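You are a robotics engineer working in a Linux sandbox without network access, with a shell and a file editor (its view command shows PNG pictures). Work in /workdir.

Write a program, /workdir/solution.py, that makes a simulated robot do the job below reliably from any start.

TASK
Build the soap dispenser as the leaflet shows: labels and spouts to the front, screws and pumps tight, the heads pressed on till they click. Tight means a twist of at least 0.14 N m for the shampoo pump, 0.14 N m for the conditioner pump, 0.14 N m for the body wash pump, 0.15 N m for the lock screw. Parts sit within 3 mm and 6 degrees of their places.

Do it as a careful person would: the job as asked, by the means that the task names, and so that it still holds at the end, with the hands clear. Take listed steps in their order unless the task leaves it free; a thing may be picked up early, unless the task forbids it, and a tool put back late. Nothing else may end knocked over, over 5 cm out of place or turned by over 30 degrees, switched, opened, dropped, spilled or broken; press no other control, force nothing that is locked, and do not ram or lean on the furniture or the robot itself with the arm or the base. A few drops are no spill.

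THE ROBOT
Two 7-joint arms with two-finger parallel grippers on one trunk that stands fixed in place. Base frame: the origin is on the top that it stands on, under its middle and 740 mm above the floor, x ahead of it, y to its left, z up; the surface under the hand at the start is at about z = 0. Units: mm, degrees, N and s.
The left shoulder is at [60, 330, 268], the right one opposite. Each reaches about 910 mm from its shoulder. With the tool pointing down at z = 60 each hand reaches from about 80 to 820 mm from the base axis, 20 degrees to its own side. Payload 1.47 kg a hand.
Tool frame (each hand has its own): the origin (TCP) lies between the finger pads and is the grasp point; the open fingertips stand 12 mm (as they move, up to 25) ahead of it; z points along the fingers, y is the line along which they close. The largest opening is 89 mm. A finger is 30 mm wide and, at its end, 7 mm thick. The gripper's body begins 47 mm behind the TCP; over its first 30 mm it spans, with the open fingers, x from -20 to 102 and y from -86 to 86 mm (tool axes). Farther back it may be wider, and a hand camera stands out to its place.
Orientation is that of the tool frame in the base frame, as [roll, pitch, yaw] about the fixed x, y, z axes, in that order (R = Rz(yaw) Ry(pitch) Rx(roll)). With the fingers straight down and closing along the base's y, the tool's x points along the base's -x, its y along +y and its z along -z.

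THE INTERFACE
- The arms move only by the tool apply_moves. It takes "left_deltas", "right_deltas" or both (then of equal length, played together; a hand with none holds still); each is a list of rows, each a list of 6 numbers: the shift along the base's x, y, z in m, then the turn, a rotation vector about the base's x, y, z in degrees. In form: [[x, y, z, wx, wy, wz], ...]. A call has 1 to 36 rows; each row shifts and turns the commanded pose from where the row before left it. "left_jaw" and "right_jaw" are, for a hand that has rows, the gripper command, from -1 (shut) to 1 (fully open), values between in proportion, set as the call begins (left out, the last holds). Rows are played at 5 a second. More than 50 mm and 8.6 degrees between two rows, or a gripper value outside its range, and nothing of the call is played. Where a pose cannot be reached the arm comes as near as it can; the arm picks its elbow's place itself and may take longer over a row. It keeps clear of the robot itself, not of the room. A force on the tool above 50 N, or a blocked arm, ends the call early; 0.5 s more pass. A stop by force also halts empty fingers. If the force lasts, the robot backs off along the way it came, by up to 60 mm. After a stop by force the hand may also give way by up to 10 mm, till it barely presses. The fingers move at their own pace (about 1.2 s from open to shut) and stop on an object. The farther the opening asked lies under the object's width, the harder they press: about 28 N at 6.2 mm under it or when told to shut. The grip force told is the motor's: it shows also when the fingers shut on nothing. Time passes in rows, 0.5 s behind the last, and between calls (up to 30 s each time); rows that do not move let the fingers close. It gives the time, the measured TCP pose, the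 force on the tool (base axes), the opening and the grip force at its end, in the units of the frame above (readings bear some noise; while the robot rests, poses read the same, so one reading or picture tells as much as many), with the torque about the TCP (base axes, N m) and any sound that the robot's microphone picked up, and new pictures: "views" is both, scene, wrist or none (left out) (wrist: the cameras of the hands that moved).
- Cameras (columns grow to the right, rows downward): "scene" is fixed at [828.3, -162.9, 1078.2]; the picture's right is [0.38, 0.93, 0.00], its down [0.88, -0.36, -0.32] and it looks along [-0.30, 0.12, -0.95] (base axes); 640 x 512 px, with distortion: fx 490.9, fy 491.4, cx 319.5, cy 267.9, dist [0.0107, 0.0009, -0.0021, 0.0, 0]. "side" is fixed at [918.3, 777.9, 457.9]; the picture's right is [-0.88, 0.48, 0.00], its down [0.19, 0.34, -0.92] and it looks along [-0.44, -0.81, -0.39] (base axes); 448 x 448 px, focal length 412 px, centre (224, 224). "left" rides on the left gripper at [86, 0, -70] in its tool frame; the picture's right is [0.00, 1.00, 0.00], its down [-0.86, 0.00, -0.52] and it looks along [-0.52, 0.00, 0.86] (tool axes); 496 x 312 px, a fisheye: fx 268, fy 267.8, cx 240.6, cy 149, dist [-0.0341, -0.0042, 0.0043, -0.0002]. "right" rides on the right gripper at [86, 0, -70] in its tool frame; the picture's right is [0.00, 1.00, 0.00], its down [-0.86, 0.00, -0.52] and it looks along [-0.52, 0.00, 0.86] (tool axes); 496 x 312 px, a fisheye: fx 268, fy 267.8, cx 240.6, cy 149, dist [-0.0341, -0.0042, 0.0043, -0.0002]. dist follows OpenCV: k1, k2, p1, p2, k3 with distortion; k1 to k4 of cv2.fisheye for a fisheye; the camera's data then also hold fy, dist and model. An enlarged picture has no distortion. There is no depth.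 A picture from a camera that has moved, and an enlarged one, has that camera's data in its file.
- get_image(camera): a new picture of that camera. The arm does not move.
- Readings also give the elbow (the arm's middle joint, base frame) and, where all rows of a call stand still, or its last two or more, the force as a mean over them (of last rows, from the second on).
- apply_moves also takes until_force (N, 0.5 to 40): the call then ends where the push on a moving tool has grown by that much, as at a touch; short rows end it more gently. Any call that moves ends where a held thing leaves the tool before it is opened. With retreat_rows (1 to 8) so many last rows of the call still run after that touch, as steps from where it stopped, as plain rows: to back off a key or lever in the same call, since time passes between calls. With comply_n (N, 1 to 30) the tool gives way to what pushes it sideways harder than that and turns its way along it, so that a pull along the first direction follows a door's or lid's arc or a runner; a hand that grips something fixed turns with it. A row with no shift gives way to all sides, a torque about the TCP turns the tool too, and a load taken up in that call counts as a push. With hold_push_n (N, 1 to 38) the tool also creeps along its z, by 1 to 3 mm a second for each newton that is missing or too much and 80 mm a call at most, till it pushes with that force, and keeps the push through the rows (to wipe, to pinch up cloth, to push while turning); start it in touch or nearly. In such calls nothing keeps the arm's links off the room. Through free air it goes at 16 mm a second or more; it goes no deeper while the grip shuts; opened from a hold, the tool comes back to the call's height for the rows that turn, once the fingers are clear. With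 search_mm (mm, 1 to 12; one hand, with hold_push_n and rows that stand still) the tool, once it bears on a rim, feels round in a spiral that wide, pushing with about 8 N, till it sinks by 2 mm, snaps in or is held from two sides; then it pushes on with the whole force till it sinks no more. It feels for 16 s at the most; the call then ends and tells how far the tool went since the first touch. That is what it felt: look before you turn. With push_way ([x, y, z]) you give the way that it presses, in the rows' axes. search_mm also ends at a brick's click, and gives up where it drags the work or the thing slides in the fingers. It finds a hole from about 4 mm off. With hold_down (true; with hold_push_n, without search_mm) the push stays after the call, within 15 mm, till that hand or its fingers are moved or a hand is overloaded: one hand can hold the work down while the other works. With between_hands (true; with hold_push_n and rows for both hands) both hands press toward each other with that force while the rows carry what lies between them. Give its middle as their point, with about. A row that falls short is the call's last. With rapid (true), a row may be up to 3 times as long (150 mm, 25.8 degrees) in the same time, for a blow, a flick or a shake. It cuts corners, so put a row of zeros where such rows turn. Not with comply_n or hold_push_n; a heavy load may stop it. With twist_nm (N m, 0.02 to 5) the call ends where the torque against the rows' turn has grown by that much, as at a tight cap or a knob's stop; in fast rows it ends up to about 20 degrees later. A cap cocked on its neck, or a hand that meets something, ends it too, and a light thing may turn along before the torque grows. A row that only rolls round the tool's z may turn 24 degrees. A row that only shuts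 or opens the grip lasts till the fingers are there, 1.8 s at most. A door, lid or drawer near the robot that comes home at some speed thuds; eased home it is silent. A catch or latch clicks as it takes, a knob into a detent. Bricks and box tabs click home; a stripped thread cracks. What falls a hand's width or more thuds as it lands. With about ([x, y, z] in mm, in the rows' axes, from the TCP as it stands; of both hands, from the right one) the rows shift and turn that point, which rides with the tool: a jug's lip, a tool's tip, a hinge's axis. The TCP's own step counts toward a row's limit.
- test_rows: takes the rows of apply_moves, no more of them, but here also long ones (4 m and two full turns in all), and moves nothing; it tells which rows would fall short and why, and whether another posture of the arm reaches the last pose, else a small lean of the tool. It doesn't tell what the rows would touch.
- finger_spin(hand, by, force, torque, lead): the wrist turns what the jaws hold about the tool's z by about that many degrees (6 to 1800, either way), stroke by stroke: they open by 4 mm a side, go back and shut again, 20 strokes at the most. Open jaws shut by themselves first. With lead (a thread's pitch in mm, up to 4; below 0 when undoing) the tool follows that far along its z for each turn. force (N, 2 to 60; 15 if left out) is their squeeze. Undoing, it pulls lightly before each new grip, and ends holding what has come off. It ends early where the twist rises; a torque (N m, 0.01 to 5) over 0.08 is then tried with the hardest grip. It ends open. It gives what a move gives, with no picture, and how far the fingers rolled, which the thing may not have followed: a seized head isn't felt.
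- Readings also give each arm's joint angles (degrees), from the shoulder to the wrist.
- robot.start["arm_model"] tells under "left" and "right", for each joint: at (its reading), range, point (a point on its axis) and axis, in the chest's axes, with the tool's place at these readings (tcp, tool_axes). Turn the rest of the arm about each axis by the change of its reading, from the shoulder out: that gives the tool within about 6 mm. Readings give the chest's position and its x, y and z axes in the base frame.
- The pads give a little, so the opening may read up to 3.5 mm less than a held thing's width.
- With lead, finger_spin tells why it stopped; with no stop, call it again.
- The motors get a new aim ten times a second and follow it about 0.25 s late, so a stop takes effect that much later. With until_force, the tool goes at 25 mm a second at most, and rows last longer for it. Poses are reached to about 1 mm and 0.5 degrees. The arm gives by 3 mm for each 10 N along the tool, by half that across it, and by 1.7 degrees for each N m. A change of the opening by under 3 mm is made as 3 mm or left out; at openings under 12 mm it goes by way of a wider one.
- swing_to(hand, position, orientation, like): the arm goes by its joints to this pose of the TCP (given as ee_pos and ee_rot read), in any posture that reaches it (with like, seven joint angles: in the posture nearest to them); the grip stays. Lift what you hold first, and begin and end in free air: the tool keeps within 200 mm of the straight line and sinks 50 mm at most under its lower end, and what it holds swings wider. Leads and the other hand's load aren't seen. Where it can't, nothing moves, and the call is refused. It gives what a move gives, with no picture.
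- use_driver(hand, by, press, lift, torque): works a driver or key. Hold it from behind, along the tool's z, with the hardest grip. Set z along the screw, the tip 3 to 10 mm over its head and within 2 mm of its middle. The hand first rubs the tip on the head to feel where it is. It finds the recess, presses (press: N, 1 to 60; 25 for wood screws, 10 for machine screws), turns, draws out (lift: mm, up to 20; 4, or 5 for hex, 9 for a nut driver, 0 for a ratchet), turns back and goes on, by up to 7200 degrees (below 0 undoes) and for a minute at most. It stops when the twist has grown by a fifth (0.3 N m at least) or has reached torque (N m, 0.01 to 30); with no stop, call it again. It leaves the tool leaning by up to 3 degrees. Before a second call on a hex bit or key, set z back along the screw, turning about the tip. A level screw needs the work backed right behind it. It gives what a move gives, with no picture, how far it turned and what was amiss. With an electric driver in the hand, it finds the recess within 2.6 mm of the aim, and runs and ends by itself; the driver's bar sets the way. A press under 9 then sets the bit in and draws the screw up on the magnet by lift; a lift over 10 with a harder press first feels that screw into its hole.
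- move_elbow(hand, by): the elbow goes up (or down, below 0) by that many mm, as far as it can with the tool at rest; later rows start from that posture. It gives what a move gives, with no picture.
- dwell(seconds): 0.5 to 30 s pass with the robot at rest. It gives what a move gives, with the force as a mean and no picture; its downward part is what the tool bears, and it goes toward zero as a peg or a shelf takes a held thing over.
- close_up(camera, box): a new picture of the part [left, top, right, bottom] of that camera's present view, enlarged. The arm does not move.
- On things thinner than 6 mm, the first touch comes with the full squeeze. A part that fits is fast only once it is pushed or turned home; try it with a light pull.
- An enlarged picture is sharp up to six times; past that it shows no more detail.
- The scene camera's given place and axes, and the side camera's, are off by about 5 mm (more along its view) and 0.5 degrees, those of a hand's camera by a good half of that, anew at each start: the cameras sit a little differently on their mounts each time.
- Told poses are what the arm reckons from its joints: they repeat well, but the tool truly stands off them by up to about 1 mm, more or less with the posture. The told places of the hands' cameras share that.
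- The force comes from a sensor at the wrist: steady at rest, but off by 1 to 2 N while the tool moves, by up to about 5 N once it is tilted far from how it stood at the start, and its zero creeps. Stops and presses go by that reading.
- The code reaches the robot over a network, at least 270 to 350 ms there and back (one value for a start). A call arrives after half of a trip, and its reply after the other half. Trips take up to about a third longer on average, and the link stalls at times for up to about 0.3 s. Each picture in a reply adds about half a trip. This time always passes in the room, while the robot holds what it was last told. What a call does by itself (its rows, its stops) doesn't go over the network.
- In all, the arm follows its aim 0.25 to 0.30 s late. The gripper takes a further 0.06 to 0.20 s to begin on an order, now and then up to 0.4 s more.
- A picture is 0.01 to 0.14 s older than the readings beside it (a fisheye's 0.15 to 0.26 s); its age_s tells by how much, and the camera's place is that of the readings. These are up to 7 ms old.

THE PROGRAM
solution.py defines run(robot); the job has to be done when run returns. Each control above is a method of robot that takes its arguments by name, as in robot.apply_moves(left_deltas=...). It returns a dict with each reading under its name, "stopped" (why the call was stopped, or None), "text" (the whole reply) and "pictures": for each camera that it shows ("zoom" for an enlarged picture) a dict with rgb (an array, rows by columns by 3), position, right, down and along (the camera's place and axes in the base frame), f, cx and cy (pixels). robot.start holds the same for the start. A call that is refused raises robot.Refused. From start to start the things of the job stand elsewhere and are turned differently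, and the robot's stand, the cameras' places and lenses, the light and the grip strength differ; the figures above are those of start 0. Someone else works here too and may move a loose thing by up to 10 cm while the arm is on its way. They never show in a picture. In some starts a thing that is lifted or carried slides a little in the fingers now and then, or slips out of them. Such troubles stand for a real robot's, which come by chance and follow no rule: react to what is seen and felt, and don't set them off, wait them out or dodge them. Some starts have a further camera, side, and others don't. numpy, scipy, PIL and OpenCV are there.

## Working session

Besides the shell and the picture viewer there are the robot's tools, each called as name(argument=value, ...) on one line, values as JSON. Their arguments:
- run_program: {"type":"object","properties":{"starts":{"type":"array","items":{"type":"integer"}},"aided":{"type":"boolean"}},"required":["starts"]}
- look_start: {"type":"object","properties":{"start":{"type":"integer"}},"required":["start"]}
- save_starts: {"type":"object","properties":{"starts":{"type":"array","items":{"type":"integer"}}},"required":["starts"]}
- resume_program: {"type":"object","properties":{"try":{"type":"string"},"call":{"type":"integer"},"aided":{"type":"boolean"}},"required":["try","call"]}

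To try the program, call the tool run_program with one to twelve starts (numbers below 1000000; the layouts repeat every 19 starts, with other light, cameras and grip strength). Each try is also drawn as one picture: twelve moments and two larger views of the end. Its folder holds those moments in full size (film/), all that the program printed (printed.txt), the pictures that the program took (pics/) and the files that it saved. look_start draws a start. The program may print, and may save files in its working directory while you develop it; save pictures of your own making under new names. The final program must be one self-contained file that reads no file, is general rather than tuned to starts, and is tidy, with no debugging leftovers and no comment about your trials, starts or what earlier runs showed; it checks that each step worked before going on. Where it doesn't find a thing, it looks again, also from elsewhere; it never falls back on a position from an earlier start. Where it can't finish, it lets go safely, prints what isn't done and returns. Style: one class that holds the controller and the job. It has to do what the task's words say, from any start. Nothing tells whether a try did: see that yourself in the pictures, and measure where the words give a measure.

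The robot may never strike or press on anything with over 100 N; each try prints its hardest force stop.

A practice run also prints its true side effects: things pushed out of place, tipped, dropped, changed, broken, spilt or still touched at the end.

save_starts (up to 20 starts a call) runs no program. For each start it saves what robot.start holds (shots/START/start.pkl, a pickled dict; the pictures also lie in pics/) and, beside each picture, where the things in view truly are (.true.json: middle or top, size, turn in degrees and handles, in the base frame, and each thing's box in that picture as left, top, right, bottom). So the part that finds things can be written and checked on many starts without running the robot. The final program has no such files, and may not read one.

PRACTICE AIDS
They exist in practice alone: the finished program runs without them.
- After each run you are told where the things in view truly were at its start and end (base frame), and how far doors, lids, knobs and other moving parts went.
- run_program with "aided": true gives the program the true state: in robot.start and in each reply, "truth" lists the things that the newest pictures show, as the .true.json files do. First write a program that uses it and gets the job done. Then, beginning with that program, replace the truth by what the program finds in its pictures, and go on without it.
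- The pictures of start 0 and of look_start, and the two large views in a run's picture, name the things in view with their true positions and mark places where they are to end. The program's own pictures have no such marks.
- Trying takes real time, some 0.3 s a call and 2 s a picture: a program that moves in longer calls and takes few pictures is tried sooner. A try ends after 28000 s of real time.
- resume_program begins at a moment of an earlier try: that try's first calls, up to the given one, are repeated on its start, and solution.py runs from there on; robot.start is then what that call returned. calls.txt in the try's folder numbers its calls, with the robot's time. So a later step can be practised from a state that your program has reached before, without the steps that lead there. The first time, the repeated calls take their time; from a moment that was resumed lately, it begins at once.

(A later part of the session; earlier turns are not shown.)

```bash
cd /workdir && sed -n 1,420p src/e_robot.py
```

```text
# ---------------------------------------------------------------- the controller and the job

ATTEMPTS, ROUNDS = 3, 3  # tries of a step in a row, and how often it comes up
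CRUISE = 140.0            # the hands cross the table above the tallest loose part
SURE, CLEAR = 0.45, 0.68  # the agreement at which a fit counts, and at which one view is enough
TIGHT, FIRM = 0.24, 0.18  # the twist that screws and pumps get, and the least that will do, N m
DRIFT = 0.3               # how far the tool swerves outward for each mm that the arm gives under a push
DOWN = [0, 0, -1]

# Heights in the stand's frame: a screw's tip and a pump's foot as they meet the thread, and tight.
SCREW_SET, SCREW_TIGHT = 109.5, 103.0
PUMP_SET, PUMP_TIGHT = 27.0, 18.5
SCREW_LEAD, PUMP_LEAD = 1.0, 3.0
SOCKET, RECESS = 10.0, 4.0  # how deep a stem goes into its head, and the key into a screw
SWING = 76.0  # a stroke of the key: a sixth of a turn to drop in, and the rest to turn the screw

# Places to try round a seat, the likeliest first: a camera tells less along its view (x) than across.
PECKS = sorted(((i + j / 2, 0.87 * j, 0) for i, j in product(range(-5, 6), repeat=2)),
               key=lambda spot: math.hypot(spot[0] + 0.2, 1.6 * spot[1]))[:23]

# Grip: the part's pose in the tool's frame. It came from origin and goes to place: a pose in the
# frame of the target that it is mounted on or, with no target, a pose at which it is set aside.
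Load = namedtuple("Load", "hand name grip width origin target place")

# The steps of one stage may be done in any order.
Step = namedtuple("Step", "stage what part action")


class Failed(Exception):
    """A step did not work."""


class Stuck(Failed):
    """A step did not work, though all things are where they are known to be."""


class Builder:
    def __init__(self, robot):
        self.robot = robot
        self.state = robot.start
        self.lenses = robot.start["pictures"]
        self.mounts = {camera: np.eye(4) for camera in ("scene", *SIDES)}
        self.tools = {hand: self.reading(hand) for hand in SIDES}  # steadier than single readings
        self.tint = None
        self.places = {}   # the pose of every known thing that is not in a hand or on the stand
        self.mounted = {}  # the poses of the mounted parts in the stand's frame
        self.load = None
        self.clicked = False

    # ---- moving

    def call(self, control, **arguments):
        reply = getattr(self.robot, control)(**arguments)
        if "left_ee_pos" in reply:
            self.state = reply
        self.clicked |= bool(re.search("snap|click", str(reply.get("heard"))))
        return reply

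    def reading(self, hand):
        pose = shift(*self.state[f"{hand}_ee_pos"])
        pose[:3, :3] = Rotation.from_euler("xyz", self.state[f"{hand}_ee_rot"], degrees=True).as_matrix()
        return pose

    def gap(self, hand):
        return self.state[f"{hand}_finger_gap"]

    def play(self, hand, rows, opening=None, pressing=False, **options):
        """Plays rows (mm and degrees) in as many calls as it takes; tells whether all were played.

        While the tool is pressing on something, its aim lies beyond where it stands.
        """
        aim = self.tools[hand]
        for row in rows:
            aim = shift(*(aim[:3, 3] + row[:3])) @ turn(*row[3:]) @ shift(*-aim[:3, 3]) @ aim
        rows = (np.array(rows) / [1000, 1000, 1000, 1, 1, 1]).tolist()
        if opening is not None:
            options[f"{hand}_jaw"] = float(np.clip(opening / 44.5 - 1, -1, 1))
        for first in range(0, len(rows), 36):
            stopped = self.call("apply_moves", **{f"{hand}_deltas": rows[first:first + 36]}, **options)["stopped"]
            if stopped:
                break
        astray = stopped or not pressing and differ(aim, self.reading(hand), 1.8, 0.8)
        self.tools[hand] = self.reading(hand) if astray else aim
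        if self.load and opening is None and not self.grips(self.load.hand, self.load.width):
            name, near = self.load.name, apart(self.held()[1], self.destination()) < 20
            self.places[name], self.load = self.destination() if near else self.load.origin, None
            raise Failed(f"the {name} slipped out of the fingers")
        return not stopped

    def grips(self, hand, width):
        return abs(self.gap(hand) - width) <= (2 if width < 8 else 4)

    def move(self, hand, *poses, step=40.0, rate=8.4, rest=2, **options):
        """Goes through the poses in straight lines and rests."""
        rows, start = [], self.tools[hand]
        for pose in poses:
            way = pose[:3, 3] - start[:3, 3]
            twist = Rotation.from_matrix(pose[:3, :3] @ start[:3, :3].T).as_rotvec(degrees=True)
            count = max(1, math.ceil(max(np.linalg.norm(way) / step, np.linalg.norm(twist) / rate)))
            rows += [np.append(way, twist) / count] * count
            start = pose
        return self.play(hand, rows + [np.zeros(6)] * rest, **options)

    def reach(self, hand, *poses, **options):
        """Goes through free air to the last of the poses, and makes sure that it got there."""
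        for way in (poses, poses[-1:]):
            if not self.move(hand, *way, **options):
                raise Failed(f"the {hand} hand was stopped: {self.state['stopped']}")
            if not differ(self.tools[hand], poses[-1], 1, 0.5):
                return
        raise Failed(f"the {hand} hand does not reach {poses[-1][:3, 3].round()}")

    def rise(self, hand, height, step=12.0, **options):
        return self.move(hand, shift(z=height) @ self.tools[hand], step=step, rest=0, **options)

    def lower(self, hand, goal, force=4.0, step=1.5, beyond=2.0):
        """Goes down to a pose and a little farther, till it touches; gives how far above it that was."""
        self.move(hand, shift(z=-beyond) @ goal, step=step, rest=1, until_force=force)
        return self.reading(hand)[2, 3] - goal[2, 3]

    def peck(self, hand, goal, spot, lift):
        """Goes up a little and down again to a spot beside the goal; gives how far above it that touched."""
        aim, height = shift(*apply(turn(z=tool_yaw(goal)), spot)) @ goal, self.tools[hand][2, 3] + lift
        self.move(hand, shift(z=lift) @ self.tools[hand], shift(z=height - aim[2, 3]) @ aim, step=3, rest=1)
        return self.lower(hand, aim, 3, step=1.0)

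    def force(self, hand):
        return np.array(self.state[f"{hand}_wrist_force"])

    def sinking(self, hand, depth):
        """The shift of the aim that pushes the tool straight down, though the arm gives."""
        return apply(turn(z=bearing(hand, self.tools[hand])), (-DRIFT * depth, 0, -depth))

    def press(self, hand, force):
        """Presses straight down from a touch, till there is a click or with this force, and lets up."""
        self.play(hand, np.zeros((3, 6)))
        start, idle = self.tools[hand], self.force(hand)
        for _ in range(14):
            gone, push = (self.reading(hand) - start)[:3, 3], self.force(hand) - idle
            self.note("pressing", gone, push, self.clicked)
            if self.clicked or push[2] > force or gone[2] < -SOCKET - 3:
                break
            aside = (0.1 * push - 0.6 * gone) * [1, 1, 0]
            self.move(hand, shift(*aside + self.sinking(hand, 3)) @ self.tools[hand], step=1.1, pressing=True)
        self.move(hand, shift(z=gone[2]) @ start, step=3)

    def jaws(self, hand, opening):
        self.play(hand, np.zeros((3, 6)), opening)

    def travel(self, hand, goal, opening=None, stay_high=False):
        """Goes to a pose over everything in the way, with the other arm aside."""
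        for other in SIDES:
            if other != hand:
                self.park(other)
        self.cross(hand, goal, opening, stay_high)

    def berth(self, hand):
        return shift(330, 540 * SIDES[hand], 330) @ downward(38 * SIDES[hand])

    def park(self, hand):
        """Takes a hand aside, and unwinds its arm if that has flipped over."""
        if differ(self.tools[hand], self.berth(hand), 30, 20):
            self.cross(hand, self.berth(hand), stay_high=True)
        if np.abs(np.subtract(self.state[f"{hand}_joint angles"], POSTURE)).max() > 110:
            self.call("swing_to", hand=hand, position=self.state[f"{hand}_ee_pos"],
                      orientation=self.state[f"{hand}_ee_rot"], like=POSTURE)
            self.tools[hand] = self.reading(hand)

    def cross(self, hand, goal, opening=None, stay_high=False):
        """Goes up, over and down to a pose, turning the way that suits the wrist."""
        self.raise_elbow(hand)
        start = self.tools[hand]
        wound = SIDES[hand] * self.state[f"{hand}_joint angles"][6]
        wound += wrap(wrist_turn(hand, start) - wound)
        spin = wrist_turn(hand, goal) - wound + wrap(bearing(hand, goal) - bearing(hand, start))
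        lean = Rotation.from_matrix(start[:3, :3].T @ (turn(z=-spin) @ goal)[:3, :3]).as_rotvec(degrees=True)
        count = max(1, math.ceil(max(apart(start, goal) / 39, (abs(spin) + np.linalg.norm(lean)) / 8.2)))
        poses = []
        for share in np.linspace(0, 1, count + 1):
            pose = turn(z=share * spin) @ start @ turn(*(share * lean))
            pose[:3, 3] = start[:3, 3] + share * (goal[:3, 3] - start[:3, 3])
            poses.append(pose)
        needs = self.safe_heights(hand, poses, opening, CRUISE if apart(start, goal) > 90 else 0)
        for pose, need in zip(poses, np.minimum(np.maximum.accumulate(needs), np.maximum.accumulate(needs[::-1])[::-1])):
            pose[2, 3] = need
        self.reach(hand, *poses, *([] if stay_high else [goal]), step=48, opening=opening)

    def raise_elbow(self, hand):
        """Keeps the elbow over the arm's line, or the shoulder would wind itself up."""
        aside = apply(turn(z=-bearing(hand, self.tools[hand])), self.state[f"{hand}_elbow"] - shoulder(hand))[1]
        if abs(aside) > 85:
            self.call("move_elbow", hand=hand, by=100)
            self.tools[hand] = self.reading(hand)

    def safe_heights(self, hand, poses, opening, lowest):
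        """For each pose the TCP's height at which the hand and its load pass over the things nearby."""
        local = [surface(gripper(round(gap))) for gap in (self.gap(hand), opening) if gap is not None]
        margin = 15
        if self.load and self.load.hand == hand:
            local, margin = [*local, apply(self.load.grip, surface(model_of(self.load.name)))], 30
        near, broad = (relief(self.obstacles(), by) for by in (25, 60))
        heights = []
        for pose in poses:
            points = apply(pose, np.vstack(local))
            heights.append(pose[2, 3] + max(0, margin - headroom(near, points).min(), lowest - points[:, 2].min(),
                                            60 - headroom(broad, arm_line(hand, pose)).min()))
        return np.array(heights)

    # ---- what is where

    def pose_of(self, name):
        return self.places["stand"] @ self.mounted[name] if name in self.mounted else self.places[name]

    def world(self, *without):
        """The known things outside the hands as models and poses."""
        return [(model_of(name), self.pose_of(name)) for name in (*self.places, *self.mounted) if name not in without]

    def looks(self, name):
        """The model that a thing is fitted by, and what it stands for: the stand goes with its large parts."""
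        parts = [part for part in self.mounted if name == "stand" and kind_of(part) in ("flask", "yoke")]
        model = model_of(name)
        for part in parts:
            x, y, z = self.mounted[part][:3, 3].round(1)
            model += tuple(solid._replace(x=solid.x + x, y=solid.y + y, low=solid.low + z, high=solid.high + z)
                           for solid in model_of(part))
        return model, [name, *parts]

    def on_tray(self, point):
        return any((np.abs(apply(inv(self.places[tray]), point)[:2]) < (137, 132)).all()
                   for tray in TRAYS if tray in self.places)

    def obstacles(self, without=None):
        """The known things, and the room behind and beside the trays, which the hands leave alone."""
        things = [(grown(model, 3) if model is KEY else model, pose) for model, pose in self.world(without)]
        if all(tray in self.places for tray in TRAYS):
            (back, _), (right, left) = self.area(*TRAYS, margin=25)
            behind = tuple(Solid(28, left - right, 1, 0, 40 * k, 14 - 28 * k, (left + right) / 2) for k in range(1, 8))
            beside = tuple(Solid(500, 200, 1, 0, 120, 100, y) for y in (right - 105, left + 105))
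            things.append((behind + beside, shift(back)))
        return things

    def area(self, *names, margin):
        """The bounds in x and in y of some things."""
        points = np.vstack([apply(self.pose_of(name), surface(model_of(name))) for name in names])
        return tuple(zip(points.min(0)[:2] - margin, points.max(0)[:2] + margin))

    def sunk(self, pose):
        """How deep a part at this pose stands in a holder."""
        return max(0, -headroom(relief(self.world(), 0), pose[None, :3, 3])[0])

    def nearer_hand(self, pose):
        return "left" if pose[1, 3] > 0 else "right"

    # ---- seeing

    def look(self, camera, *things, margin):
        """A view that shows the things (models and poses) and a margin round them as large as it can."""
        points = np.vstack([apply(pose, surface(grown(model, margin))) for model, pose in things])
        lens = self.lenses[camera]
        told = self.tools[camera] @ CAMERA if camera in SIDES else camera_pose(lens)
        pixels = project(lens, points, told @ self.mounts[camera])
        size = np.array(lens["rgb"].shape[1::-1])
        low, high = np.clip(pixels.min(0), 0, size), np.clip(pixels.max(0), 0, size)
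        if camera in SIDES and (high - low).max() > size[1]:
            picture = self.call("get_image", camera=camera)["pictures"][camera]
        else:
            half = np.maximum((high - low) / 2, size[0] / 12)
            middle = np.clip((low + high) / 2, half, size - half)
            box = [int(round(value)) for value in (*(middle - half), *(middle + half))]
            picture = self.call("close_up", camera=camera, box=box)["pictures"]["zoom"]
            picture = shrunk(picture, np.linalg.norm(points.mean(0) - told[:3, 3]) / picture["f"] / 0.12)
        if camera not in SIDES:
            return make_view(picture, self.mounts[camera])
        self.tools[camera] = camera_pose(picture) @ inv(CAMERA)
        hand = grown(gripper(round(self.gap(camera)))[:-2], 1.2)
        return make_view(picture, self.mounts[camera], [(hand, self.tools[camera])])

    def look_from(self, hand, yaw, ahead, height, model, pose, margin):
        """A view of a thing from the side toward yaw, with the tool so far that way and so high."""
        points = apply(pose, surface(model))
        middle = (points.min(0) + points.max(0)) / 2
        arm = apply(flat(*middle, yaw), [ahead, 0, 0])[:2] - shoulder(hand)[:2]
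        place = shoulder(hand)[:2] + arm * min(1, 655 / np.linalg.norm(arm))
        self.travel(hand, shift(*place, height) @ downward(yaw), stay_high=True)
        return self.look(hand, (model, pose), margin=margin)

    def overview(self):
        """The table as the scene camera sees it with both arms aside, in three enlarged views."""
        for hand in SIDES:
            self.park(hand)
        return [self.look("scene", ((Solid(420, 400, 1, 0, 100),), shift(510, y)), margin=0) for y in (-340, 0, 340)]

    def scout(self, area):
        """An area of the table as the hand cameras see it from high above."""
        (back, front), (right, left) = area
        views = []
        for y in np.linspace(right + 90, left - 90, math.ceil((left - right) / 240)):
            pose = shift((back + front) / 2, y)
            views.append(self.look_from(self.nearer_hand(pose), 0, 90, 290, RIM, pose, 100))
        return views

    def find(self, views, name, part, area):
        """The best place for a thing in the views, and how well they bear it out."""
        model, fits = self.looks(name)[0], []
        if name in TRAYS:
            frames = [frame for each in search(views, part, area, self.tint, 3) for frame in turned(each, 90)]
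        elif upright(part.posture):
            frames = search(views, part, area, self.tint, 7)
        else:
            frames = [each for each in search(views, part, area, self.tint, 25)
                      if any(in_sight(view, apply(each, [[0, 0, part.level]]), self.world(name))[0] for view in views)]
            frames = [frame for each in frames[:5] or [shift()] for frame in turned(each, 180)]
        frames = [flat(*frame[:2, 3], part.floor * self.on_tray(frame[:3, 3]), yaw_of(frame)) for frame in frames]
        if name in self.places and upright(self.places[name]) == upright(part.posture):
            frames.append(self.places[name] @ inv(part.posture))
        for frame in frames:
            if name in FIXTURES:
                pose, score = fit(views, model, frame, (4, 4, 9, 0, 0, 1.5), step=2.0)
                pose = flat(*pose[:2, 3], 0, yaw_of(pose))
            elif upright(part.posture):
                pose, score = fit(views, model, frame, (4.5, 4.5, 0, 0, 0, 4 * bool(part.period)), step=1.5)
            else:
                pose, score = fit(views, model, frame @ part.posture, (6, 6, 0, 0, 6, 5), step=1.5, pivot=frame)
            if part.colour:
                score *= min(1, colour_share(views, part, pose, self.tint) / 0.3)
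            fits.append((pose, score * self.vacant(name, pose)))
        self.note("find", name, fits)
        return best_of(fits)

    def vacant(self, name, pose):
        """Whether no other thing of its like is known to lie at this pose."""
        like = FIXTURES if name in FIXTURES else ("stand", *LONG_PARTS)
        return name not in like or all(apart(self.places[other], pose) > (150 if name in FIXTURES else 30)
                                       for other in like if other != name and other in self.places)

    def locate(self, views, name):
        """Finds a thing in the views, first on the trays; tells whether it did."""
        searches = [] if name in FIXTURES else [(PARTS[name], self.area(*TRAYS, margin=0))]
        searches += [(parts[name], TABLE) for parts in (PARTS, FALLEN) if name in parts]
        pose, score = None, 0
        for part, area in searches:
            if score < CLEAR and (found := self.find(views, name, part, area))[1] > score + 0.04:
                pose, score = found
        if score > SURE:
            self.places[name] = pose
        return score > SURE

    def seek(self, views, name):
        """Finds a thing in the views or else with the hand cameras."""
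        if not self.locate(views, name) and not self.locate(self.scout(((330, 690), (-540, 540))), name):
            raise Failed(f"the {name} is not to be found")

    def survey(self):
        """Finds everything but the screws, and how the cameras sit."""
        views = self.overview()
        for name in FIXTURES:
            self.seek(views, name)
        self.calibrate("scene", FIXTURES, [views], 9)
        rough, self.tint = self.places["stand"], table_tint(views, self.places["stand"])
        for hand in SIDES:
            stand = self.places["stand"]
            close = [self.look_from(hand, bearing(hand, stand) + spin, 40, height, STAND, stand, 10)
                     for spin, height in ((-115, 175), (-40, 215), (40, 165), (115, 190))]
            self.places["stand"] = fit(close, STAND, stand, (24, 24, 0, 0, 0, 3), step=3.0)[0]
            self.calibrate(hand, ["stand"], [[view] for view in close], 8)
        correction = self.places["stand"] @ inv(rough)
        for view in views:
            view["pose"] = correction @ view["pose"]
        self.mounts["scene"] = inv(views[0]["told"]) @ views[0]["pose"]
        for name in TRAYS:
            self.places[name] = correction @ self.places[name]
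        for name in PARTS:
            if name not in FIXTURES:
                self.seek(views, name)

    def calibrate(self, camera, names, groups, span):
        """Finds how a camera sits from things on the table; each group of views is from one place."""
        for spans, step in (((span, span, span, 0, 0, 1), 2.0), ((1, 1, 1, 0, 0, 0.5), 1.0)):
            sightings = []
            for name in names:
                model, seen = model_of(name), []
                for views in groups:
                    pose = fit(views, model, self.places[name], spans, step=step)[0]
                    view = max(views, key=lambda each: len(visible_edges(each, model, pose, 8.0)[0]))
                    seen.append((view, refine(views, model, pose, pose, (2, 2, 2, 1, 1, 1))))
                sightings.append((model, seen))
            self.mounts[camera], poses = calibrate(sightings)
            self.places.update(zip(names, poses))
            for view in sum(groups, []):
                view["pose"] = view["told"] @ self.mounts[camera]
        scores = [agreement(views, STAND, self.places["stand"]) for views in groups]
        self.note("calibrated", camera, self.mounts[camera], self.places["stand"], scores)
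        if min(scores) < SURE:
            raise Failed(f"the {camera} camera does not show the stand where it was")

    def note(self, *arguments):
        pass

    def find_screws(self):
        """Finds the screws that are not yet mounted, standing or lying."""
        for name in SCREWS:
            self.places.pop(name, None)
        missing, found = [name for name in SCREWS if name not in self.mounted], []
        block, area = apply(self.places["pump tray"], [*BLOCK, 17]), self.area(*FIXTURES, margin=45)
        from_above = partial(self.scout, self.area(*TRAYS, margin=0))
        for views, reach in ((self.overview, 70), (self.overview, 1000), (from_above, 70), (from_above, 1000)):
            spots = dark_spots(views(), area, block, reach, self.world(), self.tint)
            for spot in spots[(np.abs(apply(inv(self.places["stand"]), spots))[:, :2] > (112, 56)).any(1)][:5]:
                if all(apart(shift(*spot), pose @ shift(z=12)) > 15 for pose in found):
                    pose, score = self.inspect(spot)
                    if score > SURE:
                        found.append(pose)
                    self.places.update(zip(missing, sorted(found, key=lean_of)))
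                    if len(found) == len(missing):
                        return
        raise Failed("a screw is not to be found")

    def inspect(self, spot):
```

```bash
cd /workdir && sed -n 420,760p src/e_robot.py
```

```text
    def inspect(self, spot):
        """The pose of a screw on the floor near a spot as seen from two sides, and how well it is borne out."""
        spot = shift(*spot[:2], TRAY_FLOOR * self.on_tray(spot))
        hand = self.nearer_hand(shift(y=100) @ spot)
        views = [self.look_from(hand, bearing(hand, spot) + spin, 10, 75, (rod(60, 0, 26),), spot, 4) for spin in (-60, 60)]
        if apart(spot, self.places["pump tray"]) < 170:
            self.measure(views, "pump tray", (4, 4, 0, 0, 0, 0.3))
        pose, score = fit_screw(views, spot, self.world())
        self.note("inspect", pose, score)
        return pose, score

    def view_round(self, name, pose):
        """A part's pose near this one as seen from two sides, and how well it is borne out."""
        model, others, is_round = model_of(name), self.world(name), HANDLING[kind_of(name)].period == 30
        if upright(pose):
            pivot = flat(*apply(pose, [0, 0, model[-1].high]), yaw_of(pose))
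            tilt, spin, slack, starts = 3, 5 * (not is_round), 4, [pose]
        else:
            pivot = flat(*apply(pose @ inv(LYING[kind_of(name)]), [0, 0, 20]), heading(pose[:, 2]))
            tilt, spin, slack, starts = 6, 5, 4 * (not is_round), [pose]
            if not is_round:  # a flask may lie on an edge, or the other way round
                starts = [pose @ shift(z=52.7) @ turn(x=flip) @ turn(z=roll) @ shift(z=-52.7)
                          for flip in (0, 180) for roll in (0, -12, 12)]
        hand, top = self.nearer_hand(pivot), apply(pose, surface(model))[:, 2].max()
        views = [self.look_from(hand, bearing(hand, pivot) + side, 35, top + 75, model, pose, 20) for side in (-55, 55)]
        poses = [fit(views, model, start, (12, 12, 12, 0, tilt, spin), others, 2.0, pivot)[0] for start in starts]
        poses = [refine(views, model, each, pivot, (2, 2, 2, slack, 4, spin), others) for each in poses]
        return best_of((each, agreement(views, model, each, others)) for each in poses)

    def examine(self, name):
        """Measures a part from two sides, in case it is higher, lower or more aslant than was thought."""
        pose = self.places[name]
        if name in SCREWS and pose[2, 3] < 50:
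            pose, score = self.inspect(apply(self.places.pop(name), [0, 0, 12]))
        else:
            pose, score = self.view_round(name, pose)
            self.note("examined", name, pose, score)
            if lean_of(pose) < 1.5:
                pose = flat(*pose[:3, 3], yaw_of(pose))
        if score < SURE:
            raise Failed(f"the {name} is not where it should be")
        self.places[name] = pose

    def face_front(self, name):
        """Turns a flask's known pose so that its front is the side with the label."""
        hand = self.nearer_hand(self.places[name])
        *faces, last = sorted(turned(self.places[name], 90), key=lambda pose: pose[0, 1])
        for pose in faces:
            view = self.look_from(hand, yaw_of(pose) - 90, 45, 185, FLASK, pose, 10)
            pose, score = fit([view], FLASK, pose, (8, 8, 0, 0, 0, 4), self.world(name))
            if score < SURE:
                raise Failed(f"the {name} is not where it was")
            if shows_label(view, pose):
                break
        else:
            pose = last
        self.places[name] = pose

    def measure(self, views, name, spans):
        """Corrects a thing's known pose if the views show it near there; tells how well they do."""
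        model, names = self.looks(name)
        others = self.world(*names) + ([self.held()] if self.load else [])
        pose, score = fit(views, model, self.pose_of(name), spans, others, max(1.0, max(spans[:3]) / 7))
        if score > SURE and name in self.mounted:
            self.mounted[name] = inv(self.places["stand"]) @ pose
        elif score > SURE:
            self.places[name] = pose
        return score

    def expect(self, views, name, spans):
        if self.measure(views, name, spans) < SURE:
            raise Failed(f"the {name} is not where it should be")

    def check_load(self, view, widely):
        """Measures how the held part sits in the fingers, where it may have slid."""
        hand, name, grip, width = self.load[:4]
        if name == "key":  # its handle hides nearly all of it
            return
        model, pose, others = model_of(name), self.tools[hand] @ grip, self.world()
        pads = flat(*apply(self.tools[hand], [0, 0, fingertip(width) - 5]), tool_yaw(self.tools[hand]))
        if kind_of(name) == "head":  # it may turn between the pads
            pose = fit([view], model, pose, (0.5, 0.5, 0, 0, 0, 25), others)[0]
        snug = (1.0, 0.5, 0.15, 0.4, 0.6, 0.5)
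        pose, score = fit([view], model, pose, snug, others, pivot=pads)
        steps = [(0, 0, z, 0, tilt, 0) for z in (0, -12, -24) for tilt in (0, -12, 12)] if widely else [np.zeros(6)]
        slid, better = best_of(fit([view], model, stepped(pose, pads, step), (2, 0.4, 6, 0.3, 6, 0.3), others, 1.2, pads)
                               for step in steps)
        if name not in SCREWS and better > max(score + 0.08, CLEAR) and differ(pose, slid, 1.5, 2.5):
            self.note("slid", name, inv(pose) @ slid, score, better)
            pose, score = slid, better
        # Most parts sit in the fingers just as they were measured before, unless they clearly moved.
        moved = np.linalg.norm(apply(pose - self.tools[hand] @ grip, surface(model)), axis=1).max()
        self.note("moved", round(moved, 1))
        if score > SURE and (moved > 2.8 or name in SCREWS):
            self.load = self.load._replace(grip=inv(self.tools[hand]) @ pose)

    # ---- planning

    def reliefs(self, without=None):
        return [relief(self.obstacles(without), margin) for margin in (0.4, 3.5, 55)]

    def strains(self, name, options, poses, reliefs):
        """For each hand and hold, the least strain with the part at one of the poses, and that pose."""
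        rise = HANDLING[kind_of(name)].depth + 35
        table = np.array([[strain(hand, pose @ hold.pose, hold.opening, rise, reliefs) for pose in poses]
                          for hand, hold in options])
        return table.min(1), [poses[index] for index in table.argmin(1)]

    def ease(self, name, pose, reliefs):
        """The least strain with which a part at this pose can be gripped."""
        options = [(hand, hold) for hand in SIDES for hold in holds(kind_of(name))]
        return self.strains(name, options, turned(pose, HANDLING[kind_of(name)].period), reliefs)[0].min()

    def hindrance(self, name):
        """How hard it is to grip a part where it is; infinite if it is hemmed in."""
        return self.ease(name, self.places[name], self.reliefs(name)) if name in self.places else 0

    def spare_places(self, name):
        """Poses on free floor in and between the trays at which a part may be set aside; each with its equals."""
        kind, near, places = kind_of(name), relief(self.world(name), 22), []
        period = HANDLING[kind].period
        for x, y in product(*(np.arange(low, high, 38) for low, high in self.area(*TRAYS, margin=-35))):
            spot = shift(x, y, TRAY_FLOOR * self.on_tray((x, y, 0)))
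            postures = [turned(pose, period) for pose in turned(spot, 30)[:period // 30] if kind not in ("pump", "key")]
            if not upright(self.places[name]) or name in SCREWS:
                postures += [[pose @ LYING[kind]] for pose in turned(spot, 30)]
            places += [poses for poses in postures
                       if ground(near, apply(poses[0], surface(model_of(name)))).max() <= spot[2, 3] + 1]
        return places

    def plan(self, name, seats):
        """How to carry a part to one of its equal seats, setting it aside to grip it anew if need be.

        Gives the hand, the hold, the part's pose for it, where to carry it, and whether that is aside.
        """
        kind, reliefs = kind_of(name), self.reliefs(name)
        options = [(hand, hold) for hand in SIDES for hold in holds(kind)]
        takes, starts = self.strains(name, options, turned(self.places[name], HANDLING[kind].period), reliefs)
        costs, goals = self.strains(name, options, seats, reliefs)
        extras = np.array([hold.cost for _, hold in options])
        costs, aside = costs + extras, np.zeros(len(options), bool)
        if kind != "pump":  # a lying flask or screw is first stood up
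            costs[[lean_of(hold.pose) < 155 for _, hold in options]] = np.inf
        if (takes + costs).min() == np.inf and takes.min() < np.inf:
            useful = np.flatnonzero((takes + extras <= np.sort(takes + extras)[:10].max()) & (takes < np.inf)
                                    | (costs < np.inf) | (extras < 0.5))
            options, starts, goals = ([each[index] for index in useful] for each in (options, starts, goals))
            takes, extras, costs, aside = (each[useful] for each in (takes, extras, costs, aside))
            spare = [self.strains(name, options, poses, reliefs) for poses in self.spare_places(name)]
            table = np.array([strains + apart(poses[0], self.places[name]) / 800 for strains, poses in spare])
            table = table.reshape(-1, len(options))
            for _ in range(2):
                via = table + (table + costs).min(1, keepdims=True) + extras + 20
                for index in np.flatnonzero(via.min(0, initial=np.inf) < costs):
                    place = via[:, index].argmin()
                    costs[index], goals[index], aside[index] = via[place, index], spare[place][1][index], True
        best = np.argmin(takes + costs)
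        self.note("plan", name, options[best], takes[best], costs[best], starts[best], goals[best], aside[best])
        if takes[best] + costs[best] == np.inf:
            raise Failed(f"there is no way to grip the {name}")
        hand, hold = options[best]
        if strain(hand, starts[best] @ hold.pose, opening_for(hold.width), 35, reliefs) < takes[best] + 0.3:
            hold = hold._replace(opening=opening_for(hold.width))
        return hand, hold, starts[best], goals[best], aside[best]

    # ---- taking and placing

    def approach(self, name, seats, span):
        """Brings the hand that suits over a part and measures it within span; gives the score and the plan."""
        hand, hold, pose, goal, aside = self.plan(name, seats)
        self.places[name], model, tool = pose, model_of(name), pose @ hold.pose
        over = apply(pose, surface(model))[:, 2].max() + 25 - apply(tool, surface(gripper(hold.opening)))[:, 2].min()
        self.travel(hand, shift(z=over) @ tool, hold.opening)
        spin = 0 if HANDLING[kind_of(name)].period == 30 and upright(pose) else 5
        score = self.measure([self.look(hand, (model, pose), margin=11)], name, (span, span, 0, 0, 0, spin))
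        return score * (apart(pose, self.places[name]) < 4), (hand, hold, over, goal, aside)

    def take(self, name, target, seat):
        """Picks a part up so that it can go to its seat, a pose in the target's frame."""
        frame = self.pose_of(target)
        seats = turned(frame @ seat, HANDLING[kind_of(name)].period)
        stray = not upright(self.places[name]) or name in SCREWS and self.places[name][2, 3] < 50
        score, plan = (0, None) if stray else self.approach(name, seats, 8)
        if score < CLEAR:
            if name in LONG_PARTS:  # moved along itself, it would look much the same from so near
                self.seek(self.overview(), name)
            self.examine(name)
            for _ in range(3):
                if name in SCREWS and not upright(self.places[name]) and self.hindrance(name) == np.inf:
                    self.shove(name)
            plan = self.approach(name, seats, 1.5)[1]
        hand, hold, over, goal, aside = plan
        tool = self.places[name] @ hold.pose
        self.reach(hand, shift(z=over - 3) @ tool, shift(z=over - 18) @ tool, step=15, rest=0)
        if self.lower(hand, shift(z=3) @ tool, 6, step=5, beyond=0) > 3 or self.lower(hand, tool, 3, 1, beyond=0) > 2.5:
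            raise Failed(f"the fingers met something over the {name}")
        self.jaws(hand, 0)
        if not self.grips(hand, hold.width):
            raise Failed(f"the fingers did not close on the {name}")
        origin = self.places.pop(name)
        self.load = Load(hand, name, inv(self.tools[hand]) @ origin, hold.width, origin,
                         *((None, goal) if aside else (target, inv(frame) @ goal)))
        if not self.rise(hand, 20, step=5, until_force=7):
            self.move(hand, tool, step=2)
            self.places[name] = origin
            self.let_go()
            raise Failed(f"the {name} does not come free")
        if self.sunk(origin) > 30:
            self.rise(hand, self.sunk(origin) - 8)

    def shove(self, name):
        """Pushes a lying screw with one finger, sideways or back, to where it can be gripped."""
        reliefs, pose, hand = self.reliefs(name), self.places[name], self.nearer_hand(self.places["pump tray"])
        options = [(np.inf, None, None, None, None)]
        for spin, distance, aside in product(range(0, 181, 15), (15, 30, 45), (0, -1, 1, -2, 2)):
            frame = flat(*(pose @ inv(LYING["screw"]))[:3, 3], yaw_of(self.places["pump tray"]) + spin)
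            if ground(reliefs[0], apply(frame, [[x, 0, 0] for x in range(distance + 5)])).max() > frame[2, 3] + 1:
                continue
            rear = apply(inv(frame) @ pose, surface(SCREW))[:, 0].min() - 5
            ways = []
            for gap, side, way, pitch, roll in product((14, 28), (-1, 1), (-1, 1), (0, 15, 30), (0, 15)):
                finger = turn(x=-roll * side) @ grasp((0, -side * (gap + 7) / 2, 0), 90 - 90 * way, -way * pitch, gap, way * CORNER)
                start, end = (frame @ shift(rear + x, aside, 8.4) @ finger for x in (-3, distance))
                ways.append((sum(strain(hand, tool, gap, 30, reliefs) for tool in (start, end)), gap, start, end))
            cost, *way = min(ways, key=lambda each: each[0])
            push = shift(*distance * frame[:3, 0])
            if cost < np.inf:
                options.append((cost + min(self.ease(name, push @ pose, reliefs), 20) - distance / 30 + abs(aside) / 4,
                                *way, push))
        cost, gap, start, end, push = min(options, key=lambda option: option[0])
        self.note("shove", cost, hand, gap, start, end)
        if cost == np.inf:
            raise Failed(f"there is no way to free the {name}")
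        self.travel(hand, shift(z=35) @ start, gap)
        if self.lower(hand, start, 3, step=3, beyond=0) < 3:
            self.move(hand, shift(z=self.tools[hand][2, 3] - start[2, 3]) @ end, step=3, until_force=8)
        self.rise(hand, 30)
        self.places[name] = push @ pose
        self.examine(name)

    def tool_for(self, pose):
        """The tool's pose that brings the held part to this pose."""
        return pose @ inv(self.load.grip)

    def held(self):
        return model_of(self.load.name), self.tools[self.load.hand] @ self.load.grip

    def destination(self):
        return self.pose_of(self.load.target) @ self.load.place if self.load.target else self.load.place

    def let_go(self):
        """Opens the hand that holds a part and takes it up; tells which hand that is."""
        hand, width, self.load = self.load.hand, self.load.width, None
        self.jaws(hand, opening_for(width))
        self.rise(hand, 45)
        return hand

    def set_down(self, place):
        """Stands or lays the held part on a free place, or puts it back into its holder."""
        hand, name, depth = self.load.hand, self.load.name, self.sunk(place)
        self.travel(hand, self.tool_for(shift(z=depth + 40) @ place))
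        self.check_load(self.look(hand, self.held(), margin=15), widely=True)
        self.reach(hand, self.tool_for(shift(z=depth + 8) @ place), step=10, rest=0)
        if not self.peck_in(self.tool_for(shift(z=-2) @ place), max(6, depth / 2) + 2):
            raise Failed(f"the {name} met something as it was set down")
        self.places[name] = place
        self.let_go()

    def align(self, depth):
        """Brings the held part close over its seat; gives the tool's pose for that seat."""
        hand, target = self.load.hand, self.load.target
        self.travel(hand, self.tool_for(shift(z=depth + 35) @ self.destination()))
        view = self.look(hand, self.held(), (STAND, self.places["stand"]), margin=12)
        self.check_load(view, widely=True)
        self.expect([view], "stand", (6, 6, 0, 0, 0, 2))
        goal = self.tool_for(self.destination())
        self.reach(hand, shift(z=depth + 30) @ goal, shift(z=depth + 14) @ goal, step=10, rest=0)
        if self.lower(hand, shift(z=min(depth + 4, 26)) @ goal, step=5, beyond=0) > 4:
            raise Stuck(f"the {self.load.name} met something over its place")
        view = self.look(hand, self.held(), (model_of(self.load.name), self.destination()), margin=14)
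        self.check_load(view, widely=False)
        self.measure([view], target, (1.5, 1.5, 0, 0, 0, 0.5 if target == "stand" else 0))
        return self.tool_for(self.destination())

    def peck_in(self, goal, within):
        """Lowers the held part till the tool is this near its goal, trying round about where it catches."""
        centre, spots, catch = np.zeros(3), list(PECKS), -np.inf
        while spots:
            spot = centre + 0.9 * np.array(spots.pop(0))
            short = self.peck(self.load.hand, goal, spot, 1.8 * (catch > 0))
            self.note("short", self.load.name, spot[:2], round(short, 1))
            if short < within:
                return True
            if short < catch - 3:  # through one hole and on the rim of the next
                centre, spots = spot, PECKS[1:]
            catch = short if catch < 0 else min(catch, short)
        return False

    def rub_in(self, goal, within):
        """Lowers the held part till the tool is this near its goal, feeling round under a push where it catches."""
        hand, depth = self.load.hand, HANDLING[kind_of(self.load.name)].depth
        for spin in (0, -1, 1):
            aim = self.tool_for(goal @ self.load.grip @ turn(z=spin))
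            self.move(hand, shift(z=depth + 3) @ aim, step=3, rest=1)
            if self.lower(hand, aim, 3, step=1.0) > within:
                self.play(hand, np.zeros((3, 6)), hold_push_n=8, search_mm=3, push_way=DOWN)
            self.note("short", self.load.name, np.array([spin, 0.0]), round(self.reading(hand)[2, 3] - goal[2, 3], 1))
            if self.reading(hand)[2, 3] - goal[2, 3] < within:
                return True
            self.rise(hand, 8, step=3)
        return False

    def slip_on(self, goal, drop):
        """Feels how high a held head stands beside its socket, then for where it drops lower than that."""
        rim = self.peck(self.load.hand, goal, (0, 5.5, 0), 0)
        self.note("rim", round(rim, 1))
        self.rise(self.load.hand, 3, step=3)
        return self.peck_in(goal, rim - drop)

    def draw_in(self, push, force, hinge, tilt):
        """Draws the held part against a side of its seat and tilts it about a hinge in its own frame."""
        hand = self.load.hand
        self.move(hand, shift(*push) @ self.tools[hand], step=1.0, until_force=force)
        level = stepped(self.tools[hand], self.held()[1] @ hinge, (0, 0, 0, *tilt))
        return any(self.move(hand, level, rate=2, until_force=4) for _ in range(2))

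    def tip_in(self, goal, within):
        """Dips one edge or corner of the held part into its seat, draws it against the sides and lays it flat."""
        hand, name, grip, width = self.load[:4]
        (angle, edge, way, slope, end), reliefs = TIPPING[name], self.reliefs()
        rim = goal @ grip @ shift(z=HANDLING[name].depth)
        lengthwise, crosswise = rim[:3, 0], rim[:3, 1]

        def tipped(side, along, height):
            return self.tool_for(rim @ shift(end + along - slope, side * (edge + 4 * way), height)
                                 @ turn(x=-side * angle) @ turn(y=slope) @ shift(-end, -side * edge))

        def effort(side):
            tool = tipped(side, 0, 4)
            return (min(strain(hand, tool, round(width), 5, reliefs), 50)
                    + np.linalg.norm(arm_line(hand, tool)[0] - shoulder(hand)) / 200)
```

```bash
cd /workdir && sed -n 760,1100p src/e_robot.py
```

```text
                    + np.linalg.norm(arm_line(hand, tool)[0] - shoulder(hand)) / 200)

        side = min((-1, 1), key=effort)
        corner = shift(end, side * edge)
        for along, past in ((0, 2.7), (-1.3, 3.3), (1.3, 3.3), (-2.6, 4), (2.6, 4), (0, 4.5)):
            self.move(hand, tipped(side, along, 4), step=3)
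            short = self.lower(hand, tipped(side, along, -4.5), 3, step=1.0, beyond=0)
            self.note("dipped", name, side, along, round(short, 1))
            inside = short < 2.3
            if inside and slope:
                inside = self.draw_in((slope + past - along) * lengthwise, 2.5, corner, (0, -slope, 0))
                along = (self.held()[1] - rim)[:3, 3] @ lengthwise - 0.5
            if inside and self.draw_in(-side * way * (3.2 + past) * crosswise, 8, corner, (side * angle, 0, 0)):
                short = self.lower(hand, shift(*along * lengthwise) @ goal, 5)
                self.note("short", name, np.array([along, 0.0]), round(short, 1))
                if short < within:
                    return True
            self.rise(hand, rim[2, 3] + 3 - apply(self.held()[1], surface(model_of(name)))[:, 2].min(), step=3)
        return False

    def insert(self, depth):
        """Brings the held part into its seat, which it enters by this depth."""
        kind = kind_of(self.load.name)
        way_in = {"grid": self.tip_in, "yoke": self.tip_in, "flask": self.rub_in, "head": self.slip_on}.get(kind, self.peck_in)
        if not way_in(self.align(depth), HANDLING[kind].within):
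            raise Stuck(f"the {self.load.name} does not go into its place")

    def fetch(self, name, target, seat):
        """Gets a part into a hand in a grip that takes it to its seat."""
        for _ in range(5):
            if not self.load:
                if kind_of(name) == "flask" and upright(self.places[name]):
                    self.face_front(name)
                self.take(name, target, seat)
            if self.load.target:
                return
            self.set_down(self.load.place)
        raise Failed(f"the {name} does not come into the right grip")

    def release(self):
        """Leaves the held part in its seat; tells which hand held it."""
        self.mounted[self.load.name] = inv(self.places["stand"]) @ self.destination()
        return self.let_go()

    def confirm(self, hand, name):
        """Makes sure that a part sits in its seat."""
        seat, kind = self.mounted[name], kind_of(name)
        view = self.look(hand, (model_of(name), self.pose_of(name)), margin=10)
        score = self.measure([view], name, (3, 3, 2, 0, 0, 0 if HANDLING[kind].period == 30 else 20 if kind == "head" else 3))
        self.note("seated", name, round(score, 2), inv(seat) @ self.mounted[name])
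        if score < SURE + 0.1 or differ(self.mounted[name], seat, 6, 6):
            self.places[name] = self.places["stand"] @ self.mounted.pop(name)
            self.examine(name)
            if differ(self.places[name], self.places["stand"] @ seat, 4.5, 6):
                raise Stuck(f"the {name} does not sit in its place")
            del self.places[name]
        self.mounted[name] = seat

    # ---- the steps

    def mount(self, name, seat, target="stand"):
        """Puts a part into its seat, a pose in the target's frame."""
        self.fetch(name, target, seat)
        self.insert(HANDLING[kind_of(name)].depth)
        self.confirm(self.release(), name)

    def set_screw(self, name):
        """Puts a screw into the free post that is farther from the screws' tray."""
        if not self.load and name not in self.places:
            self.find_screws()
        seats = [shift(side * POST_X, 0, SCREW_SET - POST_TOP) for side in (-1, 1)]
        seat = max((seat for seat in seats if all(apart(self.mounted["yoke"] @ seat, self.mounted[screw]) > 20
                                                  for screw in SCREWS if screw in self.mounted)),
                   key=lambda seat: apart(self.pose_of("yoke") @ seat, shift(*shoulder(self.nearer_hand(self.places["pump tray"])))))
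        self.mount(name, seat, "yoke")

    def spin(self, hand, left):
        """Turns a pump that has so far left to go, gently at first; tells whether it resists the twist."""
        stopped = self.call("finger_spin", hand=hand, by=1150, lead=float(np.clip(left / 3, 0.1, PUMP_LEAD)),
                            force=15 if left > PUMP_LEAD else 60, torque=TIGHT)["stopped"] or ""
        self.tools[hand] = self.reading(hand)
        reached = re.search(r"about ([\d.]+) N m", stopped)
        return float(reached[1]) >= FIRM if reached else "torque asked" in stopped

    def wring(self, hand, left):
        """Runs a screw down that has so far left to go, with the fingertips just over the yoke."""
        width, stroke, stops = HANDLING["screw"].width, SCREW_LEAD * 220 / 360, 0
        self.lower(hand, shift(z=-left) @ self.tools[hand], 3, step=1.0, beyond=4)
        self.rise(hand, 1.1)
        for count in range(round(left / stroke) + 3):
            self.jaws(hand, width + 5.5)
            back = int(np.clip(round((110 - wrist_turn(hand, self.tools[hand])) / 20), 1, 11))
            self.play(hand, [(0, 0, stroke / 11, 0, 0, 20)] * back)
            self.jaws(hand, 0)
            if not self.grips(hand, width):
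                raise Failed("the fingers did not close on the screw")
            stops = 0 if self.play(hand, [(0, 0, -stroke / 11, 0, 0, -20)] * 11, twist_nm=FIRM) else stops + 1
            if stops == 2:
                break
        return True

    def upright_hand(self, name, hold):
        """The hand that best reaches a mounted part from straight above."""
        pose, reliefs = self.pose_of(name), self.reliefs(name)
        return min(SIDES, key=lambda hand: strain(hand, flat(*pose[:3, 3], bearing(hand, pose)) @ hold.pose,
                                                  hold.opening, 30, reliefs))

    def sight(self, hand, name, hold):
        """Measures the stand and a screw or pump in it from two sides; gives the tool's pose to hold that."""
        views = []
        for spin in (-65, 0):
            pose = self.pose_of(name)
            self.travel(hand, flat(*pose[:3, 3] + [0, 0, 45], bearing(hand, pose) + spin) @ hold.pose, hold.opening)
            if not views:
                self.expect([self.look(hand, (STAND, self.places["stand"]), margin=10)], "stand", (6, 6, 0, 0, 0, 3))
            views.append(self.look(hand, (model_of(name)[1:], self.pose_of(name)), margin=12))
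        self.expect(views, name, (3, 3, 7, 0, 0, 0))
        return flat(*self.pose_of(name)[:3, 3], bearing(hand, pose)) @ hold.pose

    def tighten(self, name, tight, twist):
        """Turns a screw or a pump with the fingers till its foot is down at this height and it resists."""
        hold = min(holds(kind_of(name)), key=lambda each: each.pose[2, 2])
        hand, firm = self.upright_hand(name, hold), False
        for _ in range(6):
            tool = self.sight(hand, name, hold)
            left = self.mounted[name][2, 3] - tight
            self.note("left", name, round(left, 1), firm)
            if firm and left < 2:
                self.mounted[name][2, 3] = tight
                return
            self.reach(hand, shift(z=40) @ tool, shift(z=30) @ tool, rest=0)
            if self.lower(hand, tool, step=4, beyond=0) > 3:
                raise Failed(f"the fingers met something over the {name}")
            firm = twist(hand, max(left, 0))
            self.mounted[name][2, 3] = max(tight, self.mounted[name][2, 3] + self.tools[hand][2, 3] - tool[2, 3])
            self.jaws(hand, hold.opening)
            self.rise(hand, 45)
        raise Stuck(f"the {name} does not turn tight")

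    def fasten(self, name):
        """Runs a screw down in its post."""
        if name not in self.mounted:
            self.set_screw(name)
        self.tighten(name, SCREW_TIGHT, self.wring)

    def aim_key(self):
        """Measures the key's tip against its screw's dark head; gives the tool's pose with the tip in the recess."""
        hand, screw, guesses = self.load.hand, self.load.target, [0, 6, -6]
        self.align(RECESS)
        for _ in range(5):
            self.reach(hand, self.tool_for(self.destination() @ shift(guesses[0], 0, RECESS + 3)), step=3)
            view = self.look(hand, (SCREW[1:], self.pose_of(screw)), margin=14)
            key = self.held()[1]
            (x, y), contrast = bright_tip(view, key)
            self.note("tip", view, key, x, y, contrast)
            if contrast < 0.5:
                guesses = guesses[1:] or [0]
                continue
            lever, guesses = KEY[-1].low, [0]
            key = stepped(key, key @ shift(z=lever), (0, 0, 0, *np.degrees([y / lever, -x / lever]), 0))
            self.load = self.load._replace(grip=inv(self.tools[hand]) @ key)
            if self.measure([view], screw, (1.5, 1.5, 0, 0, 0, 0)) > SURE and apart(key, self.destination()) < 1.5:
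                break
        return self.tool_for(self.destination())

    def turn_key(self, goal, spot):
        """Turns the key by a stroke under a light push, so that it drops in, and lifts it out.

        Tells whether the screw resisted, and how far the tip sank under the screw's top.
        """
        hand = self.load.hand
        self.peck(hand, goal, spot, 0)
        key = shift(*self.sinking(hand, RECESS)) @ self.held()[1]
        arc = [self.tool_for(key @ turn(z=-angle)) for angle in np.linspace(0, SWING, 20)]
        self.move(hand, arc[0], step=1.5, rest=1, pressing=True)
        firm = not self.move(hand, *arc[1:], pressing=True, twist_nm=TIGHT) and "torque" in self.state["stopped"]
        depth = goal[2, 3] + RECESS - self.reading(hand)[2, 3]
        slack = self.tool_for(self.held()[1] @ turn(z=5 * firm))
        self.move(hand, slack, shift(z=goal[2, 3] + RECESS + 3 - slack[2, 3]) @ slack, step=2.5, rest=0)
        return firm, depth

    def lock(self, name):
        """Turns a screw tight with the key."""
        hand, screw = self.nearer_hand(self.places["pump tray"]), self.pose_of(name)
        seat = shift(z=SCREW[-1].high - RECESS) @ turn(z=bearing(hand, screw) + SWING / 2 - yaw_of(screw))
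        self.fetch("key", name, seat)
        self.load = self.load._replace(target=name, place=seat)
        goal, spots = self.aim_key(), list(PECKS[:12])
        for _ in range(20):
            firm, depth = self.turn_key(goal, 0.8 * np.array(spots[0]))
            self.note("stroke", spots[0], firm, round(depth, 1))
            if firm and depth > 1:
                return
            if depth < HANDLING["key"].within:
                spots.pop(0)
            if depth > RECESS + 1.5 or not spots:  # beside the head, or nowhere in
                break
        raise Stuck(f"the key does not turn the {name} tight")

    def lock_screws(self):
        """Turns both screws tight with the key, the farther one first: a grip for that suits both."""
        base = shift(*shoulder(self.nearer_hand(self.places["pump tray"])))
        for name in sorted(SCREWS, key=lambda name: -apart(self.pose_of(name), base)):
            self.lock(name)

    def put_back(self):
        if self.load:
            self.set_down(self.load.origin)

    def fit_pump(self, colour):
        """Screws a pump into its flask."""
        name = f"{colour} pump"
        if name not in self.mounted:
            self.mount(name, shift(z=PUMP_SET - PLATE), f"{colour} flask")
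        self.tighten(name, PUMP_TIGHT, self.spin)

    def press_top(self, name, force):
        """Presses on a head with the fingertips, which stand a little apart to keep it level."""
        hold = Hold(grasp((0, 0, 23), 0, 0, 12), 12, 12, 0)
        hand, pose = self.upright_hand(name, hold), self.pose_of(name)
        tool = flat(*pose[:3, 3], bearing(hand, pose)) @ hold.pose
        self.travel(hand, shift(z=35) @ tool, hold.opening)
        self.reach(hand, shift(z=SOCKET + 4) @ tool, step=10)
        self.lower(hand, tool, 3)
        self.press(hand, force)
        self.reach(hand, shift(z=35) @ tool, step=10)
        self.confirm(hand, name)

    def press_head(self, colour):
        """Presses a head on its pump with the spout to the front: in the grip and, if need be, from above."""
        name, pump = f"{colour} head", f"{colour} pump"
        if name not in self.mounted:
            self.mounted[pump] = shift(*self.mounted[pump][:3, 3])
            self.fetch(name, pump, flat(0, 0, STEM_TOP - SOCKET, -90))
            self.clicked = False
            self.insert(SOCKET)
            self.press(self.load.hand, 30)
            self.confirm(self.release(), name)
        for force in (32, 40):
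            if not self.clicked:
                self.press_top(name, force)
        if not self.clicked:
            raise Stuck(f"the {name} does not click")

    def steps(self):
        """The steps in the leaflet's order."""
        yield Step(1, "finding the parts", None, self.survey)
        yield Step(2, "the drip pan", "pan", partial(self.mount, "pan", shift(0, PAN_Y, PLATE)))
        yield Step(3, "the drip grid", "grid", partial(self.mount, "grid", shift(0, PAN_Y, PLATE + PAN_FLOOR)))
        for k, colour in enumerate(COLOURS):
            pocket = shift((k - 1) * POCKET_PITCH, POCKET_Y, PLATE)
            yield Step(4, f"the {colour} flask", f"{colour} flask", partial(self.mount, f"{colour} flask", pocket))
        yield Step(5, "the yoke", "yoke", partial(self.mount, "yoke", shift(0, POCKET_Y, POST_TOP)))
        for screw in SCREWS:
            yield Step(6.1, f"the {screw}", screw, partial(self.set_screw, screw))
        for screw in SCREWS:
            yield Step(6.2, f"running down the {screw}", screw, partial(self.fasten, screw))
        yield Step(6.3, "tightening the screws", "key", self.lock_screws)
        yield Step(6.4, "putting back the key", "key", self.put_back)
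        for colour in COLOURS:
            yield Step(7, f"the {colour} pump", f"{colour} pump", partial(self.fit_pump, colour))
        for colour in COLOURS:
            yield Step(8, f"the {colour} head", f"{colour} head", partial(self.press_head, colour))

    def withdraw(self):
        """Takes the hands up from whatever they were at."""
        self.call("dwell", seconds=0.5)
        for hand in SIDES:
            self.tools[hand] = self.reading(hand)
            if not (self.load and self.load.hand == hand) and self.state[f"{hand}_gripper_force"] > 5:
                self.jaws(hand, opening_for(self.gap(hand)))
            if self.tools[hand][2, 3] < 260:
                self.rise(hand, 25, step=5, until_force=8)

    def recover(self, needed):
        """Looks over the table anew for all that is loose, and above all for the part that is needed."""
        views = self.overview()
        for name in PARTS:
            if name in self.places and name != needed:
                self.locate(views, name)
        if needed in SCREWS:
            self.places.pop(needed, None)
        elif needed not in self.mounted and not self.load:
            self.seek(views, needed)

    def attempt(self, step, lost):
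        """Does a step, trying again where it goes wrong; tells whether it is done."""
        for attempt in range(ATTEMPTS):
            try:
                if attempt:
                    self.withdraw()
                if lost and step.part:
                    self.recover(step.part)
                step.action()
                return True
            except (Failed, self.robot.Refused) as failure:
                print(f"{step.what}: {failure}")
                self.note("FAILED", step.what, failure)
                lost = not isinstance(failure, Stuck)
        return False

    def clear(self):
        """Puts back what a hand still holds, and takes the hands aside."""
        try:
            self.withdraw()
            self.put_back()
            for hand in SIDES:
                self.park(hand)
        except (Failed, self.robot.Refused) as failure:
            print(f"clearing the hands: {failure}")

    def build(self):
        steps, failures = list(self.steps()), Counter()
        while steps:
            step = min((step for step in steps if step.stage == steps[0].stage),
                       key=lambda step: (failures[step.what], np.floor(self.hindrance(step.part))))
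            if failures[step.what] == ROUNDS:
                break
            if self.attempt(step, lost=failures[step.what] > 0):
                steps.remove(step)
                continue
            failures[step.what] += 1
            self.clear()
            if self.load:
                break
        self.clear()
        print("Not done: " + ", ".join(step.what for step in steps) if steps else "The dispenser is built.")


def run(robot):
    Builder(robot).build()
```

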